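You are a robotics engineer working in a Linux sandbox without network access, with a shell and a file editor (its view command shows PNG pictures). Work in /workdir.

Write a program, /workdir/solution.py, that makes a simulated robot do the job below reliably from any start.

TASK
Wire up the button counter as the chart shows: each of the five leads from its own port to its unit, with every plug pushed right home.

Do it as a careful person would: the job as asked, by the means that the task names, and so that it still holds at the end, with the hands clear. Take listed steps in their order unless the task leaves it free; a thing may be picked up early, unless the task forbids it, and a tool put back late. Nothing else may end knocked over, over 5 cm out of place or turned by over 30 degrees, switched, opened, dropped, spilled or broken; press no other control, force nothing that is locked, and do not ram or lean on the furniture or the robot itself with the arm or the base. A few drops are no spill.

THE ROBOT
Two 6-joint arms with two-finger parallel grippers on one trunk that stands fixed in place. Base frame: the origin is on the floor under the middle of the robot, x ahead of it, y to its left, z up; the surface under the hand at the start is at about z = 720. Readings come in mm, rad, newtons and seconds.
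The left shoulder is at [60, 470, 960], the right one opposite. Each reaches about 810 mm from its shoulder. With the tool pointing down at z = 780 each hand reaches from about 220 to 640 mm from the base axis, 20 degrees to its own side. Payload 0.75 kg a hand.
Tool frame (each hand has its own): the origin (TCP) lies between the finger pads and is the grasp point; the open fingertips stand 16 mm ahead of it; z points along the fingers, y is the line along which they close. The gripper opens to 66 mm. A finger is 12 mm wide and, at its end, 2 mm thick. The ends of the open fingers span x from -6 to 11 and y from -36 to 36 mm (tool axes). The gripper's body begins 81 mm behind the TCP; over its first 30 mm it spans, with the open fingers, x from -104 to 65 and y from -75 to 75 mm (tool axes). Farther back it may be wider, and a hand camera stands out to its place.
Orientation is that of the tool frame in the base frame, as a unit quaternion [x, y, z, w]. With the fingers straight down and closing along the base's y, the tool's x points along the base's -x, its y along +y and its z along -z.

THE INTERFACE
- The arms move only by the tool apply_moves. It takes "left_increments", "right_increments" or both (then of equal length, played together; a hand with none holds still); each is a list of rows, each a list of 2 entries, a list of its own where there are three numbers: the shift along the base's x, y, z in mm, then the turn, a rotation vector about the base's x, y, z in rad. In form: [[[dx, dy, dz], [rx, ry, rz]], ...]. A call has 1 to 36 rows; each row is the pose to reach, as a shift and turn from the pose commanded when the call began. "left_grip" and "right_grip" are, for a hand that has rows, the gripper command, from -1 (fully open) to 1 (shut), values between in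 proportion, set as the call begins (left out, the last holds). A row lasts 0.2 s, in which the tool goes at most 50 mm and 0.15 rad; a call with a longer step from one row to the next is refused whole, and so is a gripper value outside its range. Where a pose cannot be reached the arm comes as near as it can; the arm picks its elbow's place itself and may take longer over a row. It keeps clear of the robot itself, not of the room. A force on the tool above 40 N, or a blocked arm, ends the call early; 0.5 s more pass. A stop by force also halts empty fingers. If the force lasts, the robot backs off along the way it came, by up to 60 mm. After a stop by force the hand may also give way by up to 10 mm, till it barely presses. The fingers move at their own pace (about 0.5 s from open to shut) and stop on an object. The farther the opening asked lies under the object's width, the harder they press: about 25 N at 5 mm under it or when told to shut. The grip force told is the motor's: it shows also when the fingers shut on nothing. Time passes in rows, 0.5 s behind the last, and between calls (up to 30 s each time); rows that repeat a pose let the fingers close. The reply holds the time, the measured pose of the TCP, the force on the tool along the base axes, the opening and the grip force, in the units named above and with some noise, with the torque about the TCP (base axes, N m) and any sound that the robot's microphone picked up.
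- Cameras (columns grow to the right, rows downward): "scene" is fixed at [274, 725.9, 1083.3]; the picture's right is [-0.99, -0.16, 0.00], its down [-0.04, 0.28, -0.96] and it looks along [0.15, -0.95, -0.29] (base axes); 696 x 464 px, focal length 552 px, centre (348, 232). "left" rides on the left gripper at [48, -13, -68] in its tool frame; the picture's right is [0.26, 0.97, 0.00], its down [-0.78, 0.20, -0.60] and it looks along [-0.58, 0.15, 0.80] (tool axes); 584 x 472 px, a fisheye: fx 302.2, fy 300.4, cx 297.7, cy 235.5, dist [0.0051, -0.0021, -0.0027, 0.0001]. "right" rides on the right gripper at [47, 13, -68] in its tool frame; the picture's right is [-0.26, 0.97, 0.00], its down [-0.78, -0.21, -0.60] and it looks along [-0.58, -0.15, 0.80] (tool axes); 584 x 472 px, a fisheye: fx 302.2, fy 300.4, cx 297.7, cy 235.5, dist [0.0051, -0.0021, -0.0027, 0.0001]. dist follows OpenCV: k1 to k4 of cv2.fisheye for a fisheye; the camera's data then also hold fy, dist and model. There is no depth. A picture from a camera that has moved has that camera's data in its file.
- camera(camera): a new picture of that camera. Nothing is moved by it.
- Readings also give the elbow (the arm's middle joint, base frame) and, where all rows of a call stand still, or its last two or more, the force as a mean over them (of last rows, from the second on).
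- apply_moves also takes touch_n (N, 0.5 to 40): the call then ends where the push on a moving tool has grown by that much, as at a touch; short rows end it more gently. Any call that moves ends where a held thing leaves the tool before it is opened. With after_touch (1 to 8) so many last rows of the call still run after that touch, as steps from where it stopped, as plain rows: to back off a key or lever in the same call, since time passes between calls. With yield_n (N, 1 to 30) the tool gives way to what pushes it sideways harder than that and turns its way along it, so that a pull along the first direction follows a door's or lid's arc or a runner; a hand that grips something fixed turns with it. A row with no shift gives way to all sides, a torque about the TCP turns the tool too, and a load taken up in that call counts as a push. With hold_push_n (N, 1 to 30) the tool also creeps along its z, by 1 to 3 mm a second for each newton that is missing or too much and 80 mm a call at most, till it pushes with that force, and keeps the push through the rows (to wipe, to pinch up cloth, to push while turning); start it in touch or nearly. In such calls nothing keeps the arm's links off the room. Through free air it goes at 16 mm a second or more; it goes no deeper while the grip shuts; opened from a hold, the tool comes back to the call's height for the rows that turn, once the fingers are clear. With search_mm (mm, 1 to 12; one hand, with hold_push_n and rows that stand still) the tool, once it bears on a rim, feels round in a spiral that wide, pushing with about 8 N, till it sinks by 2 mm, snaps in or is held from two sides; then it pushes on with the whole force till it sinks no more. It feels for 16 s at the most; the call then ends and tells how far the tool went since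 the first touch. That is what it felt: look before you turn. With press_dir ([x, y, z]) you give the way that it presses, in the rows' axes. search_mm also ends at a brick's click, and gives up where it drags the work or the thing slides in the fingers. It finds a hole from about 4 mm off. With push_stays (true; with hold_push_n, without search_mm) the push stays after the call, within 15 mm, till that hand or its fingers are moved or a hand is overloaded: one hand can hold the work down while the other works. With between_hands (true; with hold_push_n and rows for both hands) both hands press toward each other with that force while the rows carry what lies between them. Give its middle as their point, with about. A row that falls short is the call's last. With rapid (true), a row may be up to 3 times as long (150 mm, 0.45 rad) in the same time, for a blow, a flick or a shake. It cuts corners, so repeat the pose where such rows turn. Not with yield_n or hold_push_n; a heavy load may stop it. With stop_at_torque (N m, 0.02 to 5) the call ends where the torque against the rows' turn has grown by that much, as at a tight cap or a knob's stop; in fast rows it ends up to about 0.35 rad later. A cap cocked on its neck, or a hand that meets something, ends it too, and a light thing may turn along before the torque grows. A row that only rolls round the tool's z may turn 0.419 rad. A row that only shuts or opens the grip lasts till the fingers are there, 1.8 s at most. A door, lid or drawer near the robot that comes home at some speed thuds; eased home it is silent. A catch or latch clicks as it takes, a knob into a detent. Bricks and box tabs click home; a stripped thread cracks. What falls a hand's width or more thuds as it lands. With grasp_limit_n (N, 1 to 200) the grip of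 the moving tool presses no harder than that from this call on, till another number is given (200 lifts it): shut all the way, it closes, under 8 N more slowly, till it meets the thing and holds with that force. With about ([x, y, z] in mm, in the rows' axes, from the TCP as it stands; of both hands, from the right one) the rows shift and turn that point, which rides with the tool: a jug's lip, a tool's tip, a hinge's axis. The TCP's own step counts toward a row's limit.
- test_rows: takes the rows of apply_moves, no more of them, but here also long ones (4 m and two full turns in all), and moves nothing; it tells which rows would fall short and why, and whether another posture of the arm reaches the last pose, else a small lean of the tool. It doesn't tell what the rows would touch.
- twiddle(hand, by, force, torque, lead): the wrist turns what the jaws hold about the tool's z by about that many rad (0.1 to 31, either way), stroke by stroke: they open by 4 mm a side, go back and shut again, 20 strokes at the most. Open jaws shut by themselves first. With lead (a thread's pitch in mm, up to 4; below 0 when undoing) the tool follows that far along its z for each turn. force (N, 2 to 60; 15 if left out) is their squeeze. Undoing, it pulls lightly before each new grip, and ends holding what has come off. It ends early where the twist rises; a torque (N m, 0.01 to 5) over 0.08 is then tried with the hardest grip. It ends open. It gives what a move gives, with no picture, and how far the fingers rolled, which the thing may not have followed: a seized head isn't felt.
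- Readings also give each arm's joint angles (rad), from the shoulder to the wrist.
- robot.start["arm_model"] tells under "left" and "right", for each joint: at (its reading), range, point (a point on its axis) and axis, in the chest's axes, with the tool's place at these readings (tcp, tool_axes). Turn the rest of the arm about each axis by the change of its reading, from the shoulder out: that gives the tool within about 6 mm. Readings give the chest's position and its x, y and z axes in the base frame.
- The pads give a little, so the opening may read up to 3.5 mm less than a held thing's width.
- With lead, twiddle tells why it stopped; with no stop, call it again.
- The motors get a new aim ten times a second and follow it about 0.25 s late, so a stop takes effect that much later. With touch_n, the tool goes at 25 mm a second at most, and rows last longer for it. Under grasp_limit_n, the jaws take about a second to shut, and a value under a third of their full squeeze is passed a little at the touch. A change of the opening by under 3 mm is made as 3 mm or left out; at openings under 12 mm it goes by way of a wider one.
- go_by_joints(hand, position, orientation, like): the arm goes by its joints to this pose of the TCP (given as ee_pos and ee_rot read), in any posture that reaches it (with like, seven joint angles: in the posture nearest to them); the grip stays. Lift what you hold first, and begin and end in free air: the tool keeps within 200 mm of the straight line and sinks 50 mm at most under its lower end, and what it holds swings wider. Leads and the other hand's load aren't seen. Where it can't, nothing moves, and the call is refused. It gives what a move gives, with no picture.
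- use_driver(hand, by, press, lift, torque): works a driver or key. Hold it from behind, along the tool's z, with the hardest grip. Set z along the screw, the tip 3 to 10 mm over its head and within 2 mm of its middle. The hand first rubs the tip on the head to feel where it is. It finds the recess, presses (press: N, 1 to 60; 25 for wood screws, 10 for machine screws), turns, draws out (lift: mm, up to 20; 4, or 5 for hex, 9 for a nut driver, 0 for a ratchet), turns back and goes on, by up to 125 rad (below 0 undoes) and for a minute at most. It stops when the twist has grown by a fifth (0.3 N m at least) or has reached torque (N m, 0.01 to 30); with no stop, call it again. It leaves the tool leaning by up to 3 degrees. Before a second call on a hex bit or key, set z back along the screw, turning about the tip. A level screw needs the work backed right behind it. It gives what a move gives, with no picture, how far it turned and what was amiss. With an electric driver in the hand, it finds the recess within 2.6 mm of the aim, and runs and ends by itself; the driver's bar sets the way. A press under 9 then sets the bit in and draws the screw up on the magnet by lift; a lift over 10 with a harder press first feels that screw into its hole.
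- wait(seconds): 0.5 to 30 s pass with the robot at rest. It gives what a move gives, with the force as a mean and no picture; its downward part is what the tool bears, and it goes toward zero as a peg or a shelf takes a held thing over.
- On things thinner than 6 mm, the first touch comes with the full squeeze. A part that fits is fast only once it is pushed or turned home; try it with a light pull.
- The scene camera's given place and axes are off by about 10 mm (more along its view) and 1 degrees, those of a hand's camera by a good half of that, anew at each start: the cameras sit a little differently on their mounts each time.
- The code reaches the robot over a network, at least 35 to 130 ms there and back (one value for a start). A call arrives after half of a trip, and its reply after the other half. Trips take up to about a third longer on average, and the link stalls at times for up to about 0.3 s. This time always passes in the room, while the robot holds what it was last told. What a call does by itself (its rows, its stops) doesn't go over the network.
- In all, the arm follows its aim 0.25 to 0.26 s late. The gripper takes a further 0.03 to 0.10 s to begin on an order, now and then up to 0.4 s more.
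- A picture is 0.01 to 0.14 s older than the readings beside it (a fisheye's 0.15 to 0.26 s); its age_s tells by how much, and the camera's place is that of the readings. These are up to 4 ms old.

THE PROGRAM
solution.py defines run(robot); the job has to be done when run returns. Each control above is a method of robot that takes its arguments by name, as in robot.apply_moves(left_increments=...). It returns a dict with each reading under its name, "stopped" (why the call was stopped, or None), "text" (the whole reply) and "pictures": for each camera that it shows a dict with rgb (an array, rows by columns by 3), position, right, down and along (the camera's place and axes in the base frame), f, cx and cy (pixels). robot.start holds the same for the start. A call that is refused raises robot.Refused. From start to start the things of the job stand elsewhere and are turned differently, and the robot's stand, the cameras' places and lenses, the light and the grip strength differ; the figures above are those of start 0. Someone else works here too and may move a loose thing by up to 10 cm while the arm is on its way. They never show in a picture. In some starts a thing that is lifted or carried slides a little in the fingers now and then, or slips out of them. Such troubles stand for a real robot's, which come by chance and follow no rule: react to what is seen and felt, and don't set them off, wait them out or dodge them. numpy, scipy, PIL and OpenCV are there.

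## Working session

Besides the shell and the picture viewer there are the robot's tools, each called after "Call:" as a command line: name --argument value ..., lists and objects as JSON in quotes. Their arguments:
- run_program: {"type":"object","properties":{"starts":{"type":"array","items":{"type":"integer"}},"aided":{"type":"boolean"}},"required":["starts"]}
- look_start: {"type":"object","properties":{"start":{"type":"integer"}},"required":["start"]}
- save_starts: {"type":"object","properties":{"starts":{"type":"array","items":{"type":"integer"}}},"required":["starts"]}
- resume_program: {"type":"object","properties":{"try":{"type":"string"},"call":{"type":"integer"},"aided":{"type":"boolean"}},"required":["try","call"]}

Start 0 reads:
time: 0.0
left_ee_pos: [350.2, 35.9, 966.7]
left_ee_rot: [0.003, 1.0, 0.011, -0.008]
left_force: [-0.1, -0.2, 0.3]
left_torque: [-0.01, 0.02, 0.01]
left_grip_width: 66.0
left_grasp_force: 0.1
left_joint angles: [0.981, 0.642, 0.0, 0.922, 0.002, 1.604, 0.976]
left_elbow: [187.1, 281.1, 1163.9]
right_ee_pos: [369.8, -250.3, 1061.1]
right_ee_rot: [-0.001, 1.0, -0.006, -0.008]
right_force: [0.3, 0.8, 0.1]
right_torque: [0.02, 0.02, 0.02]
right_grip_width: 66.0
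right_grasp_force: 0.0
right_joint angles: [0.618, 0.082, 0.0, 1.466, 0.0, 1.614, 0.614]
right_elbow: [128.2, -421.0, 1254.0]
chest position: [-0.0, -0.0, 959.8]
chest axes: [[1.0, -0.0002, 0.0], [0.0002, 1.0, 0.0], [0.0, 0.0, 1.0]]
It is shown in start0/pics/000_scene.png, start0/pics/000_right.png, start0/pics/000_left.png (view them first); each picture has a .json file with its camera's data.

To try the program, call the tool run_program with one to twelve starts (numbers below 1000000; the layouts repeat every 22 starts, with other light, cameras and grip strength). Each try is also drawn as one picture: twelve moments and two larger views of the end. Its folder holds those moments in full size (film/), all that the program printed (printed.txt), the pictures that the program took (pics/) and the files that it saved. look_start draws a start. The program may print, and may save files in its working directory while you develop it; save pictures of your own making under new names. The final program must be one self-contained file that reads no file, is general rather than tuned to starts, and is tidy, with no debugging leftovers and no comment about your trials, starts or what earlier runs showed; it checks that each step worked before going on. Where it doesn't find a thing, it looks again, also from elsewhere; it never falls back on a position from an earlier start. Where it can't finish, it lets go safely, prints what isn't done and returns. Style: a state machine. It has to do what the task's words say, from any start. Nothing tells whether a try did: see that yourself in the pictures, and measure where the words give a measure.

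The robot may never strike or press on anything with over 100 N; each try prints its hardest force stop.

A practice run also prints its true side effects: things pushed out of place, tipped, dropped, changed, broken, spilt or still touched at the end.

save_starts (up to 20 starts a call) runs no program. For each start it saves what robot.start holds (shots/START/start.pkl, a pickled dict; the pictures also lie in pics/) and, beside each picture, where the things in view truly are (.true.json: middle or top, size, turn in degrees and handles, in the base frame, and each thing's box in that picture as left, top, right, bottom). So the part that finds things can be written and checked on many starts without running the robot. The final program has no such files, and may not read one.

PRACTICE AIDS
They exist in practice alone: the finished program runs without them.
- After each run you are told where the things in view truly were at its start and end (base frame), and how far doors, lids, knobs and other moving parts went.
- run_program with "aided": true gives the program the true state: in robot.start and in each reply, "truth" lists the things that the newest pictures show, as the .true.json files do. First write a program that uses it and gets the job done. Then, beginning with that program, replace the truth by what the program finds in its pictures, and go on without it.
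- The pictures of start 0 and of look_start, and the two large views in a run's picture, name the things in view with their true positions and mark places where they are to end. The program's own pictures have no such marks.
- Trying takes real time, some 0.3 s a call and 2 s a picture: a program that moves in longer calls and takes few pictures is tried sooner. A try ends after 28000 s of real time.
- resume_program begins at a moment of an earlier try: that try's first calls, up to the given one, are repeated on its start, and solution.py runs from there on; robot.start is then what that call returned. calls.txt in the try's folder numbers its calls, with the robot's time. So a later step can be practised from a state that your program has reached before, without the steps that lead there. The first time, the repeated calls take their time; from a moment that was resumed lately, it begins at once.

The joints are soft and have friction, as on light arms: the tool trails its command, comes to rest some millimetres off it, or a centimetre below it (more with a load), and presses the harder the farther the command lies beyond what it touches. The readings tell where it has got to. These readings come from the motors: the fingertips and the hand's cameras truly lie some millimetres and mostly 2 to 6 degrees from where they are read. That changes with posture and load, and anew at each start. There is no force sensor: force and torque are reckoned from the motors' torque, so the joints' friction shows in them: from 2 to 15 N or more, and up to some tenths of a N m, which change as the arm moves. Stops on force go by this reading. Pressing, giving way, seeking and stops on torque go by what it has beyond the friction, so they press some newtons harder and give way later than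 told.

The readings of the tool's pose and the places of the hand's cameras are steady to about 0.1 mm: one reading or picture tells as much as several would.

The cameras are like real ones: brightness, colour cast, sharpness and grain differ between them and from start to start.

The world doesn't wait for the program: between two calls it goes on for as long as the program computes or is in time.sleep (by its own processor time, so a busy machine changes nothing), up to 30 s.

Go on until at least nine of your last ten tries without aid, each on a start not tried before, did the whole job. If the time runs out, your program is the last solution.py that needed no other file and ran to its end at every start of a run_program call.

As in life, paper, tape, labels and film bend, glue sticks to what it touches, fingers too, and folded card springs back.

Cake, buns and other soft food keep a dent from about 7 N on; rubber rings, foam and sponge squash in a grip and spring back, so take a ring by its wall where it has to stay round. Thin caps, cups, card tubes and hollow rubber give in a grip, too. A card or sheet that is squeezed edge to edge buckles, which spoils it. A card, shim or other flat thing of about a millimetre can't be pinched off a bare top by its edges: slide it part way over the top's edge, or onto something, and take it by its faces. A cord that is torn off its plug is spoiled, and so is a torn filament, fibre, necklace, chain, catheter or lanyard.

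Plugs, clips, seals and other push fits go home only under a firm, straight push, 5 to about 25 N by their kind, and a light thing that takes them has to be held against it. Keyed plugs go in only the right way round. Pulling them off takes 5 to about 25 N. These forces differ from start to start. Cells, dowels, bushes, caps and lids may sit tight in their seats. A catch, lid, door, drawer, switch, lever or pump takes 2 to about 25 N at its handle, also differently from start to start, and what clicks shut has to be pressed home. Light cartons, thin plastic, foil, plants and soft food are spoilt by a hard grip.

```bash
cd /workdir; ls -laR . | head -50; cat start0/pics/*.json; nproc; python3 -c "import numpy, scipy, cv2, PIL; print(numpy.__version__, scipy.__version__, cv2.__version__, PIL.__version__)"; pip list 2>/dev/null
```

```text
.:
total 16
drwxr-xr-x  4 agent agent 4096 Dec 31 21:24 .
drwxr-xr-x 22 root  root  4096 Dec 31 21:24 ..
drwxr-xr-x  2 agent agent 4096 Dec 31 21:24 pics
drwxr-xr-x  3 agent agent 4096 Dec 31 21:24 start0

./pics:
total 8
drwxr-xr-x 2 agent agent 4096 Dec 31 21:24 .
drwxr-xr-x 4 agent agent 4096 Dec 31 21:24 ..

./start0:
total 12
drwxr-xr-x 3 agent agent 4096 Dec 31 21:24 .
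drwxr-xr-x 4 agent agent 4096 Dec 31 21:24 ..
drwxr-xr-x 2 agent agent 4096 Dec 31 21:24 pics

./start0/pics:
total 1276
drwxr-xr-x 2 agent agent   4096 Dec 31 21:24 .
drwxr-xr-x 3 agent agent   4096 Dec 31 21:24 ..
-rw-r--r-- 1 agent agent    272 Jan  1  1970 000_left.json
-rw-r--r-- 1 agent agent 448508 Jan  1  1970 000_left.png
-rw-r--r-- 1 agent agent    276 Jan  1  1970 000_right.json
-rw-r--r-- 1 agent agent 382379 Jan  1  1970 000_right.png
-rw-r--r-- 1 agent agent    195 Jan  1  1970 000_scene.json
-rw-r--r-- 1 agent agent 446949 Jan  1  1970 000_scene.png
{"position": [304.4, 21.5, 1034.2], "right": [-0.2503, 0.9678, 0.0239], "down": [0.7857, 0.1887, 0.5892], "along": [0.5657, 0.1662, -0.8076], "f": 302.2, "cx": 297.7, "cy": 235.5, "fy": 300.4, "dist": [0.0051, -0.0021, -0.0027, 0.0001], "model": "fisheye", "age_s": 0.183}{"position": [323.5, -237.9, 1128.8], "right": [0.2544, 0.9669, -0.0168], "down": [0.7855, -0.1966, 0.5869], "along": [0.5642, -0.1625, -0.8095], "f": 302.2, "cx": 297.7, "cy": 235.5, "fy": 300.4, "dist": [0.0051, -0.0021, -0.0027, 0.0001], "model": "fisheye", "age_s": 0.221}{"position": [274.0, 725.9, 1083.3], "right": [-0.9876, -0.1568, 0.0], "down": [-0.045, 0.2834, -0.9579], "along": [0.1502, -0.9461, -0.287], "f": 551.9, "cx": 348.0, "cy": 232.0, "age_s": 0.044}2
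2.3.5 1.16.1 4.12.0 12.3.0
```

View /workdir/start0/pics/000_scene.png

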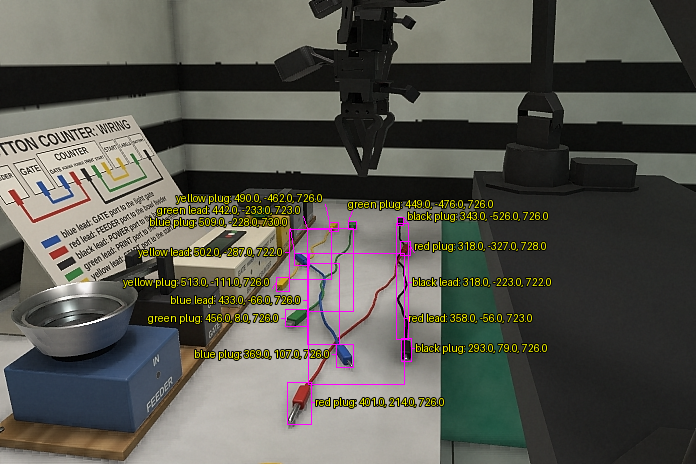

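View /workdir/start0/pics/000_left.png

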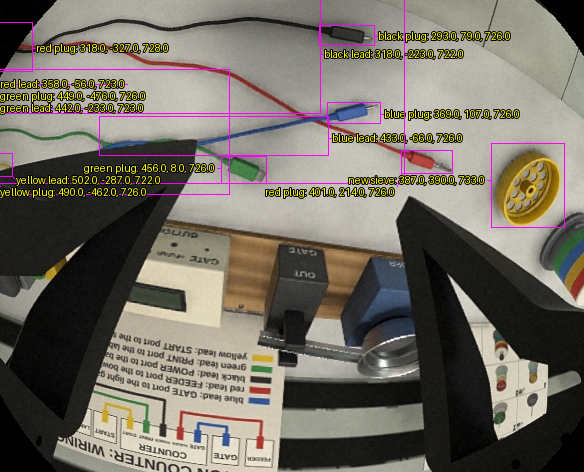

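View /workdir/start0/pics/000_right.png

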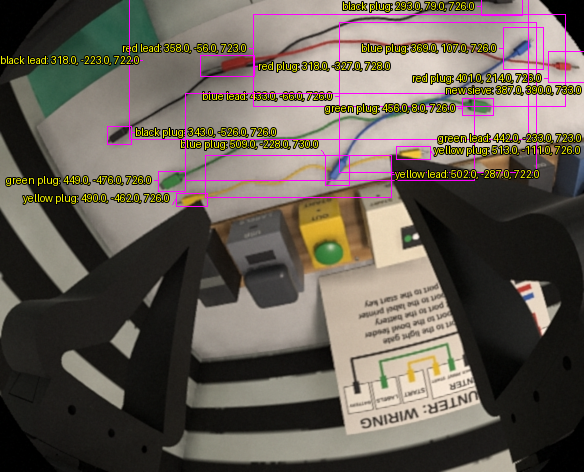

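Call:
save_starts --starts '[0,1,2,3,4,5,6,7,8,9,10,11,12,13,14,15,16,17,18,19]'

```text
shots/0: start.pkl, pics/000_scene.true.json, pics/000_right.true.json, pics/000_left.true.json
shots/1: start.pkl, pics/000_scene.true.json, pics/000_right.true.json, pics/000_left.true.json
shots/2: start.pkl, pics/000_scene.true.json, pics/000_right.true.json, pics/000_left.true.json
shots/3: start.pkl, pics/000_scene.true.json, pics/000_right.true.json, pics/000_left.true.json
shots/4: start.pkl, pics/000_scene.true.json, pics/000_right.true.json, pics/000_left.true.json
shots/5: start.pkl, pics/000_scene.true.json, pics/000_right.true.json, pics/000_left.true.json
shots/6: start.pkl, pics/000_scene.true.json, pics/000_right.true.json, pics/000_left.true.json
shots/7: start.pkl, pics/000_scene.true.json, pics/000_right.true.json, pics/000_left.true.json
shots/8: start.pkl, pics/000_scene.true.json, pics/000_right.true.json, pics/000_left.true.json
shots/9: start.pkl, pics/000_scene.true.json, pics/000_right.true.json, pics/000_left.true.json
shots/10: start.pkl, pics/000_scene.true.json, pics/000_right.true.json, pics/000_left.true.json
shots/11: start.pkl, pics/000_scene.true.json, pics/000_right.true.json, pics/000_left.true.json
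shots/12: start.pkl, pics/000_scene.true.json, pics/000_right.true.json, pics/000_left.true.json
shots/13: start.pkl, pics/000_scene.true.json, pics/000_right.true.json, pics/000_left.true.json
shots/14: start.pkl, pics/000_scene.true.json, pics/000_right.true.json, pics/000_left.true.json
shots/15: start.pkl, pics/000_scene.true.json, pics/000_right.true.json, pics/000_left.true.json
shots/16: start.pkl, pics/000_scene.true.json, pics/000_right.true.json, pics/000_left.true.json
shots/17: start.pkl, pics/000_scene.true.json, pics/000_right.true.json, pics/000_left.true.json
shots/18: start.pkl, pics/000_scene.true.json, pics/000_right.true.json, pics/000_left.true.json
shots/19: start.pkl, pics/000_scene.true.json, pics/000_right.true.json, pics/000_left.true.json
```

Call:
look_start --start 1

```text
time: 0.0
left_ee_pos: [349.3, 43.8, 995.1]
left_ee_rot: [0.003, 1.0, 0.01, -0.007]
left_force: [0.0, 1.0, -0.2]
left_torque: [-0.02, -0.03, 0.01]
left_grip_width: 66.0
left_grasp_force: 0.1
left_joint angles: [0.974, 0.611, 0.0, 0.883, 0.002, 1.672, 0.967]
left_elbow: [184.0, 287.0, 1172.0]
right_ee_pos: [348.5, -231.3, 1081.4]
right_ee_rot: [-0.001, 1.0, -0.007, -0.008]
right_force: [-0.1, 0.8, -0.1]
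right_torque: [0.02, 0.01, 0.01]
right_grip_width: 66.0
right_grasp_force: 0.1
right_joint angles: [0.691, 0.068, 0.0, 1.415, 0.0, 1.679, 0.688]
right_elbow: [120.9, -418.9, 1254.8]
chest position: [-0.1, -0.2, 959.9]
chest axes: [[1.0, -0.0002, 0.0], [0.0002, 1.0, 0.0], [0.0, 0.0, 1.0]]
pictures: runs/002_start1/pics/000_scene.png, runs/002_start1/pics/000_right.png, runs/002_start1/pics/000_left.png
```

```bash
cd /workdir; ls -R shots/0 runs; cat shots/0/pics/000_scene.true.json; echo; cat shots/0/pics/000_left.true.json; echo;  cat shots/0/pics/000_right.true.json; python3 -c "
import pickle
d=pickle.load(open('shots/0/start.pkl','rb'))
for k,v in d.items():
    if k=='pictures':
        for kk,vv in v.items(): print(kk,{a:(b.shape if a=='rgb' else b) for a,b in vv.items()})
    else: print(k,v)
"
```

```text
runs:
002_start1

runs/002_start1:
pics

runs/002_start1/pics:
000_left.json
000_left.png
000_right.json
000_right.png
000_scene.json
000_scene.png

shots/0:
pics
start.pkl

shots/0/pics:
000_left.json
000_left.png
000_left.true.json
000_right.json
000_right.png
000_right.true.json
000_scene.json
000_scene.png
000_scene.true.json
{"time_s": 0.0, "things": [{"name": "blue lead", "centre": [433.0, -66.0, 726.0], "corners": [[491.0, -209.0, 728.0], [381.0, 85.0, 727.0], [381.0, 85.0, 727.0], [491.0, -209.0, 728.0]], "top_z": 731.0, "box": [307, 263, 339, 344]}, {"name": "blue plug", "centre": [369.0, 107.0, 726.0], "size": [13.0, 12.0, 56.0], "yaw": 52.0, "tilt": 90, "foot_top_z": [720.0, 733.0], "box": [336, 344, 353, 367]}, {"name": "blue plug", "centre": [509.0, -228.0, 730.0], "size": [13.0, 12.0, 56.0], "yaw": 171.0, "tilt": 95, "foot_top_z": [721.0, 739.0], "box": [294, 253, 309, 265]}, {"name": "red lead", "centre": [358.0, -56.0, 723.0], "corners": [[400.0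, 180.0, 726.0], [400.0, 180.0, 726.0], [321.0, -293.0, 728.0], [321.0, -293.0, 728.0]], "top_z": 728.0, "box": [308, 253, 404, 384]}, {"name": "red plug", "centre": [401.0, 214.0, 726.0], "size": [13.0, 12.0, 72.0], "yaw": -2.0, "tilt": 90, "foot_top_z": [720.0, 732.0], "box": [287, 382, 311, 424]}, {"name": "red plug", "centre": [318.0, -327.0, 728.0], "size": [13.0, 12.0, 72.0], "yaw": 174.0, "tilt": 90, "foot_top_z": [720.0, 737.0], "box": [400, 241, 410, 255]}, {"name": "black lead", "centre": [318.0, -223.0, 722.0], "corners": [[341.0, -502.0, 726.0], [295.0, 56.0, 726.0], [295.0, 56.0, 726.0], [341.0, -502.0, 726.0]], "top_z": 726.0, "box": [396, 223, 408, 339]}, {"name": "black plug", "centre": [293.0, 79.0, 726.0], "size": [13.0, 12.0, 52.0], "yaw": 5.0, "tilt": 90, "foot_top_z": [720.0, 732.0], "box": [401, 338, 411, 361]}, {"name": "black plug", "centre": [343.0, -526.0, 726.0], "size": [13.0, 12.0, 52.0], "yaw": -175.0, "tilt": 90, "foot_top_z": [720.0, 732.0], "box": [397, 217, 403, 225]}, {"name": "green lead", "centre": [442.0, -233.0, 723.0], "corners": [[446.0, -452.0, 726.0], [450.0, -15.0, 726.0], [450.0, -15.0, 726.0], [446.0, -452.0, 726.0]], "top_z": 726.0, "box": [307, 228, 353, 311]}, {"name": "green plug", "centre": [456.0, 8.0, 726.0], "size": [17.0, 12.0, 51.0], "yaw": -16.0, "tilt": 90, "foot_top_z": [720.0, 732.0], "box": [285, 309, 307, 326]}, {"name": "green plug", "centre": [449.0, -476.0, 726.0], "size": [17.0, 12.0, 51.0], "yaw": -174.0, "tilt": 90, "foot_top_z": [720.0, 732.0], "box": [348, 221, 356, 229]}, {"name": "yellow lead", "centre": [502.0, -287.0, 722.0], "corners": [[511.0, -137.0, 726.0], [511.0, -137.0, 726.0], [492.0, -436.0, 726.0], [492.0, -436.0, 726.0]], "top_z": 726.0, "box": [289, 229, 331, 279]}, {"name": "yellow plug",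 "centre": [513.0, -111.0, 726.0], "size": [13.0, 12.0, 56.0], "yaw": -4.0, "tilt": 90, "foot_top_z": [720.0, 732.0], "box": [276, 277, 289, 291]}, {"name": "yellow plug", "centre": [490.0, -462.0, 726.0], "size": [13.0, 12.0, 56.0], "yaw": 176.0, "tilt": 90, "foot_top_z": [720.0, 732.0], "box": [329, 222, 338, 231]}, {"name": "new sieve", "centre": [387.0, 390.0, 733.0], "size": [112.0, 112.0, 27.0], "yaw": -90.0, "tilt": 0, "foot_top_z": [720.0, 747.0]}]}
{"time_s": 0.0, "things": [{"name": "blue lead", "centre": [433.0, -66.0, 726.0], "corners": [[491.0, -209.0, 728.0], [381.0, 85.0, 727.0], [381.0, 85.0, 727.0], [491.0, -209.0, 728.0]], "top_z": 731.0, "box": [99, 116, 328, 155]}, {"name": "blue plug", "centre": [369.0, 107.0, 726.0], "size": [13.0, 12.0, 56.0], "yaw": 52.0, "tilt": 90, "foot_top_z": [720.0, 733.0], "box": [327, 102, 380, 123]}, {"name": "blue plug", "centre": [509.0, -228.0, 730.0], "size": [13.0, 12.0, 56.0], "yaw": 171.0, "tilt": 95, "foot_top_z": [721.0, 739.0]}, {"name": "red lead", "centre": [358.0, -56.0, 723.0], "corners": [[400.0, 180.0, 726.0], [400.0, 180.0, 726.0], [321.0, -293.0, 728.0], [321.0, -293.0, 728.0]], "top_z": 728.0, "box": [-13, -19, 404, 183]}, {"name": "red plug", "centre": [401.0, 214.0, 726.0], "size": [13.0, 12.0, 72.0], "yaw": -2.0, "tilt": 90, "foot_top_z": [720.0, 732.0], "box": [401, 150, 452, 173]}, {"name": "red plug", "centre": [318.0, -327.0, 728.0], "size": [13.0, 12.0, 72.0], "yaw": 174.0, "tilt": 90, "foot_top_z": [720.0, 737.0], "box": [-16, 22, 32, 71]}, {"name": "black lead", "centre": [318.0, -223.0, 722.0], "corners": [[341.0, -502.0, 726.0], [295.0, 56.0, 726.0], [295.0, 56.0, 726.0], [341.0, -502.0, 726.0]], "top_z": 726.0, "box": [-29, -37, 320, 113]}, {"name": "black plug", "centre": [293.0, 79.0, 726.0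], "size": [13.0, 12.0, 52.0], "yaw": 5.0, "tilt": 90, "foot_top_z": [720.0, 732.0], "box": [319, 25, 374, 45]}, {"name": "black plug", "centre": [343.0, -526.0, 726.0], "size": [13.0, 12.0, 52.0], "yaw": -175.0, "tilt": 90, "foot_top_z": [720.0, 732.0]}, {"name": "green lead", "centre": [442.0, -233.0, 723.0], "corners": [[446.0, -452.0, 726.0], [450.0, -15.0, 726.0], [450.0, -15.0, 726.0], [446.0, -452.0, 726.0]], "top_z": 726.0, "box": [-41, 69, 229, 194]}, {"name": "green plug", "centre": [456.0, 8.0, 726.0], "size": [17.0, 12.0, 51.0], "yaw": -16.0, "tilt": 90, "foot_top_z": [720.0, 732.0], "box": [221, 156, 266, 183]}, {"name": "green plug", "centre": [449.0, -476.0, 726.0], "size": [17.0, 12.0, 51.0], "yaw": -174.0, "tilt": 90, "foot_top_z": [720.0, 732.0], "box": [-36, 133, -31, 145]}, {"name": "yellow lead", "centre": [502.0, -287.0, 722.0], "corners": [[511.0, -137.0, 726.0], [511.0, -137.0, 726.0], [492.0, -436.0, 726.0], [492.0, -436.0, 726.0]], "top_z": 726.0, "box": [-24, 153, 12, 176]}, {"name": "yellow plug", "centre": [513.0, -111.0, 726.0], "size": [13.0, 12.0, 56.0], "yaw": -4.0, "tilt": 90, "foot_top_z": [720.0, 732.0]}, {"name": "yellow plug", "centre": [490.0, -462.0, 726.0], "size": [13.0, 12.0, 56.0], "yaw": 176.0, "tilt": 90, "foot_top_z": [720.0, 732.0], "box": [-40, 153, -20, 173]}, {"name": "new sieve", "centre": [387.0, 390.0, 733.0], "size": [112.0, 112.0, 27.0], "yaw": -90.0, "tilt": 0, "foot_top_z": [720.0, 747.0], "box": [491, 143, 564, 227]}]}
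{"time_s": 0.0, "things": [{"name": "blue lead", "centre": [433.0, -66.0, 726.0], "corners": [[491.0, -209.0, 728.0], [381.0, 85.0, 727.0], [381.0, 85.0, 727.0], [491.0, -209.0, 728.0]], "top_z": 731.0, "box": [339, 22, 536, 172]}, {"name": "blue plug", "centre": [369.0, 107.0, 726.0], "size": [13.0, 12.0, 56.0], "yaw": 52.0, "tilt": 90, "foot_top_z": [720.0, 733.0], "box": [503, 27, 543, 69]}, {"name": "blue plug", "centre": [509.0, -228.0, 730.0], "size": [13.0, 12.0, 56.0], "yaw": 171.0, "tilt": 95, "foot_top_z": [721.0, 739.0], "box": [325, 155, 349, 185]}, {"name": "red lead", "centre": [358.0, -56.0, 723.0], "corners": [[400.0, 180.0, 726.0], [400.0, 180.0, 726.0], [321.0, -293.0, 728.0], [321.0, -293.0, 728.0]], "top_z": 728.0, "box": [253, 14, 565, 106]}, {"name": "red plug", "centre": [401.0, 214.0, 726.0], "size": [13.0, 12.0, 72.0], "yaw": -2.0, "tilt": 90, "foot_top_z": [720.0, 732.0], "box": [548, 51, 584, 82]}, {"name": "red plug", "centre": [318.0, -327.0, 728.0], "size": [13.0, 12.0, 72.0], "yaw": 174.0, "tilt": 90, "foot_top_z": [720.0, 737.0], "box": [200, 55, 254, 76]}, {"name": "black lead", "centre": [318.0, -223.0, 722.0], "corners": [[341.0, -502.0, 726.0], [295.0, 56.0, 726.0], [295.0, 56.0, 726.0], [341.0, -502.0, 726.0]], "top_z": 726.0, "box": [129, -17, 528, 139]}, {"name": "black plug", "centre": [293.0, 79.0, 726.0], "size": [13.0, 12.0, 52.0], "yaw": 5.0, "tilt": 90, "foot_top_z": [720.0, 732.0], "box": [481, -16, 522, 15]}, {"name": "black plug", "centre": [343.0, -526.0, 726.0], "size": [13.0, 12.0, 52.0], "yaw": -175.0, "tilt": 90, "foot_top_z": [720.0, 732.0], "box": [107, 126, 131, 144]}, {"name": "green lead", "centre": [442.0, -233.0, 723.0], "corners": [[446.0, -452.0, 726.0], [450.0, -15.0, 726.0], [450.0, -15.0, 726.0], [446.0, -452.0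, 726.0]], "top_z": 726.0, "box": [185, 93, 474, 180]}, {"name": "green plug", "centre": [456.0, 8.0, 726.0], "size": [17.0, 12.0, 51.0], "yaw": -16.0, "tilt": 90, "foot_top_z": [720.0, 732.0], "box": [462, 98, 493, 115]}, {"name": "green plug", "centre": [449.0, -476.0, 726.0], "size": [17.0, 12.0, 51.0], "yaw": -174.0, "tilt": 90, "foot_top_z": [720.0, 732.0], "box": [158, 171, 185, 191]}, {"name": "yellow lead", "centre": [502.0, -287.0, 722.0], "corners": [[511.0, -137.0, 726.0], [511.0, -137.0, 726.0], [492.0, -436.0, 726.0], [492.0, -436.0, 726.0]], "top_z": 726.0, "box": [205, 155, 391, 197]}, {"name": "yellow plug", "centre": [513.0, -111.0, 726.0], "size": [13.0, 12.0, 56.0], "yaw": -4.0, "tilt": 90, "foot_top_z": [720.0, 732.0], "box": [396, 146, 430, 159]}, {"name": "yellow plug", "centre": [490.0, -462.0, 726.0], "size": [13.0, 12.0, 56.0], "yaw": 176.0, "tilt": 90, "foot_top_z": [720.0, 732.0], "box": [176, 193, 207, 206]}, {"name": "new sieve", "centre": [387.0, 390.0, 733.0], "size": [112.0, 112.0, 27.0], "yaw": -90.0, "tilt": 0, "foot_top_z": [720.0, 747.0], "box": [601, 56, 610, 67]}]}stopped None
text time: 0.0
left_ee_pos: [350.2, 35.9, 966.7]
left_ee_rot: [0.003, 1.0, 0.011, -0.008]
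left_force: [-0.1, -0.2, 0.3]
left_torque: [-0.01, 0.02, 0.01]
left_grip_width: 66.0
left_grasp_force: 0.1
left_joint angles: [0.981, 0.642, 0.0, 0.922, 0.002, 1.604, 0.976]
left_elbow: [187.1, 281.1, 1163.9]
right_ee_pos: [369.8, -250.3, 1061.1]
right_ee_rot: [-0.001, 1.0, -0.006, -0.008]
right_force: [0.3, 0.8, 0.1]
right_torque: [0.02, 0.02, 0.02]
right_grip_width: 66.0
right_grasp_force: 0.0
right_joint angles: [0.618, 0.082, 0.0, 1.466, 0.0, 1.614, 0.614]
right_elbow: [128.2, -421.0, 1254.0]
chest position: [-0.0, -0.0, 959.8]
chest axes: [[1.0, -0.0002, 0.0], [0.0002, 1.0, 0.0], [0.0, 0.0, 1.0]]
time 0.0
left_ee_pos [350.2, 35.9, 966.7]
left_ee_rot [0.003, 1.0, 0.011, -0.008]
left_force [-0.1, -0.2, 0.3]
left_torque [-0.01, 0.02, 0.01]
left_grip_width 66.0
left_grasp_force 0.1
left_joint angles [0.981, 0.642, 0.0, 0.922, 0.002, 1.604, 0.976]
left_elbow [187.1, 281.1, 1163.9]
right_ee_pos [369.8, -250.3, 1061.1]
right_ee_rot [-0.001, 1.0, -0.006, -0.008]
right_force [0.3, 0.8, 0.1]
right_torque [0.02, 0.02, 0.02]
right_grip_width 66.0
right_grasp_force 0.0
right_joint angles [0.618, 0.082, 0.0, 1.466, 0.0, 1.614, 0.614]
right_elbow [128.2, -421.0, 1254.0]
chest position [-0.0, -0.0, 959.8]
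chest axes [[1.0, -0.0002, 0.0], [0.0002, 1.0, 0.0], [0.0, 0.0, 1.0]]
scene {'position': array([ 274. ,  725.9, 1083.3]), 'right': array([-0.9876, -0.1568,  0.    ]), 'down': array([-0.045 ,  0.2834, -0.9579]), 'along': array([ 0.1502, -0.9461, -0.287 ]), 'f': 551.9, 'cx': 348.0, 'cy': 232.0, 'age_s': 0.044, 'rgb': (464, 696, 3)}
right {'position': array([ 323.5, -237.9, 1128.8]), 'right': array([ 0.2544,  0.9669, -0.0168]), 'down': array([ 0.7855, -0.1966,  0.5869]), 'along': array([ 0.5642, -0.1625, -0.8095]), 'f': 302.2, 'cx': 297.7, 'cy': 235.5, 'fy': 300.4, 'dist': array([ 0.0051, -0.0021, -0.0027,  0.0001]), 'model': 'fisheye', 'age_s': 0.221, 'rgb': (472, 584, 3)}
left {'position': array([ 304.4,   21.5, 1034.2]), 'right': array([-0.2503,  0.9678,  0.0239]), 'down': array([0.7857, 0.1887, 0.5892]), 'along': array([ 0.5657,  0.1662, -0.8076]), 'f': 302.2, 'cx': 297.7, 'cy': 235.5, 'fy': 300.4, 'dist': array([ 0.0051, -0.0021, -0.0027,  0.0001]), 'model': 'fisheye', 'age_s': 0.183, 'rgb': (472, 584, 3)}
arm_model {'left': {'at': [0.98122, 0.64263, 0.00017, 0.92171, 0.00122, 1.60413, 0.97494], 'range': [[-3.05433, 3.05433], [-1.81514, 1.22173], [0.0, 0.0], [0.03491, 3.10669], [-3.05433, 3.05433], [-1.8326, 2.19911], [-3.05433, 3.05433]], 'point': [[60.0, 470.0, -48.0], [60.0, 470.0, 0.0], [60.0, 470.0, 0.0], [186.5, 280.9, 204.5], [297.7, 114.7, 205.8], [353.3, 31.6, 206.4], [351.6, 33.9, 101.7]], 'axis': [[0.0, 0.0, -1.0], [0.8312, 0.556, 0.0], [0.0, 0.0, 0.0], [0.8312, 0.556, 0.0], [-0.556, 0.8311, -0.0065], [0.8312, 0.556, -0.0011], [0.0158, -0.0216, 0.9996]], 'slides': [False, False, False, False, False, False, False], 'tcp': [350.2, 35.9, 6.7], 'tool_axes': [[-0.9999, 0.0053, 0.0152], [0.0056, 0.9998, 0.0215], [-0.015, 0.0216, -0.9997]]}, 'right': {'at': [0.61715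, 0.08255, 0.0, 1.46573, -0.00017, 1.61426, 0.6147], 'range': [[-3.05433, 3.05433], [-1.81514, 1.22173], [0.0, 0.0], [0.03491, 3.10669], [-3.05433, 3.05433], [-1.8326, 2.19911], [-3.05433, 3.05433]], 'point': [[60.0, -470.0, -48.1], [60.0, -470.0, 0.0], [60.0, -470.0, 0.0], [128.6, -421.3, 294.1], [291.6, -305.6, 298.6], [373.2, -247.8, 300.8], [371.4, -249.1, 196.1]], 'axis': [[0.0, 0.0, 1.0], [-0.5787, 0.8156, 0.0], [0.0, 0.0, 0.0], [-0.5787, 0.8156, 0.0], [0.8153, 0.5785, 0.0225], [-0.5787, 0.8156, -0.0001], [-0.017, -0.0122, -0.9998]], 'slides': [False, False, False, False, False, False, False], 'tcp': [369.9, -250.2, 101.1], 'tool_axes': [[-0.9999, -0.0015, 0.0162], [-0.0017, 0.9999, -0.0121], [-0.0162, -0.0122, -0.9998]]}}
```

View /workdir/runs/002_start1/pics/000_scene.png

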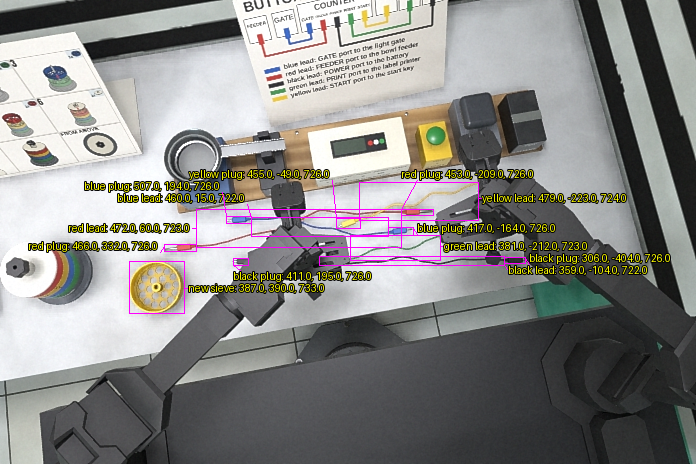

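Call:
save_starts --starts '[20,21,22,23,24,25,26,27,28,29,30,31,32,33,34,35,36,37,38,39]'

```text
shots/20: start.pkl, pics/000_scene.true.json, pics/000_right.true.json, pics/000_left.true.json
shots/21: start.pkl, pics/000_scene.true.json, pics/000_right.true.json, pics/000_left.true.json
shots/22: start.pkl, pics/000_scene.true.json, pics/000_right.true.json, pics/000_left.true.json
shots/23: start.pkl, pics/000_scene.true.json, pics/000_right.true.json, pics/000_left.true.json
shots/24: start.pkl, pics/000_scene.true.json, pics/000_right.true.json, pics/000_left.true.json
shots/25: start.pkl, pics/000_scene.true.json, pics/000_right.true.json, pics/000_left.true.json
shots/26: start.pkl, pics/000_scene.true.json, pics/000_right.true.json, pics/000_left.true.json
shots/27: start.pkl, pics/000_scene.true.json, pics/000_right.true.json, pics/000_left.true.json
shots/28: start.pkl, pics/000_scene.true.json, pics/000_right.true.json, pics/000_left.true.json
shots/29: start.pkl, pics/000_scene.true.json, pics/000_right.true.json, pics/000_left.true.json
shots/30: start.pkl, pics/000_scene.true.json, pics/000_right.true.json, pics/000_left.true.json
shots/31: start.pkl, pics/000_scene.true.json, pics/000_right.true.json, pics/000_left.true.json
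shots/32: start.pkl, pics/000_scene.true.json, pics/000_right.true.json, pics/000_left.true.json
shots/33: start.pkl, pics/000_scene.true.json, pics/000_right.true.json, pics/000_left.true.json
shots/34: start.pkl, pics/000_scene.true.json, pics/000_right.true.json, pics/000_left.true.json
shots/35: start.pkl, pics/000_scene.true.json, pics/000_right.true.json, pics/000_left.true.json
shots/36: start.pkl, pics/000_scene.true.json, pics/000_right.true.json, pics/000_left.true.json
shots/37: start.pkl, pics/000_scene.true.json, pics/000_right.true.json, pics/000_left.true.json
shots/38: start.pkl, pics/000_scene.true.json, pics/000_right.true.json, pics/000_left.true.json
shots/39: start.pkl, pics/000_scene.true.json, pics/000_right.true.json, pics/000_left.true.json
```

```bash
cd /workdir; mkdir -p tmp; cat > mont.py <<'E'
import sys,cv2,numpy as np
def mont(files,out,cols=3,scale=1.0,labels=None):
    ims=[cv2.imread(f) if isinstance(f,str) else f for f in files]
    ims=[cv2.resize(i,None,fx=scale,fy=scale,interpolation=cv2.INTER_CUBIC if scale>1 else cv2.INTER_AREA) for i in ims]
    h=max(i.shape[0] for i in ims);w=max(i.shape[1] for i in ims)
    rows=(len(ims)+cols-1)//cols
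    M=np.zeros((rows*h,cols*w,3),np.uint8)
    for k,i in enumerate(ims):
        r,c=divmod(k,cols)
        M[r*h:r*h+i.shape[0],c*w:c*w+i.shape[1]]=i
        l=labels[k] if labels else (files[k][-24:] if isinstance(files[k],str) else str(k))
        cv2.putText(M,l,(c*w+3,r*h+14),0,0.45,(0,0,0),3);cv2.putText(M,l,(c*w+3,r*h+14),0,0.45,(0,255,255),1)
    cv2.imwrite(out,M)
if __name__=='__main__':
    mont(sys.argv[4:],sys.argv[1],int(sys.argv[2]),float(sys.argv[3]))
E
python3 mont.py tmp/m1.png 3 0.9 shots/{0,1,2,3,4,5,6,7,8}/pics/000_scene.png
python3 mont.py tmp/m2.png 3 0.9 shots/{9,10,11,12,13,14,15,16,17}/pics/000_scene.png
```

```text
(no output)
```

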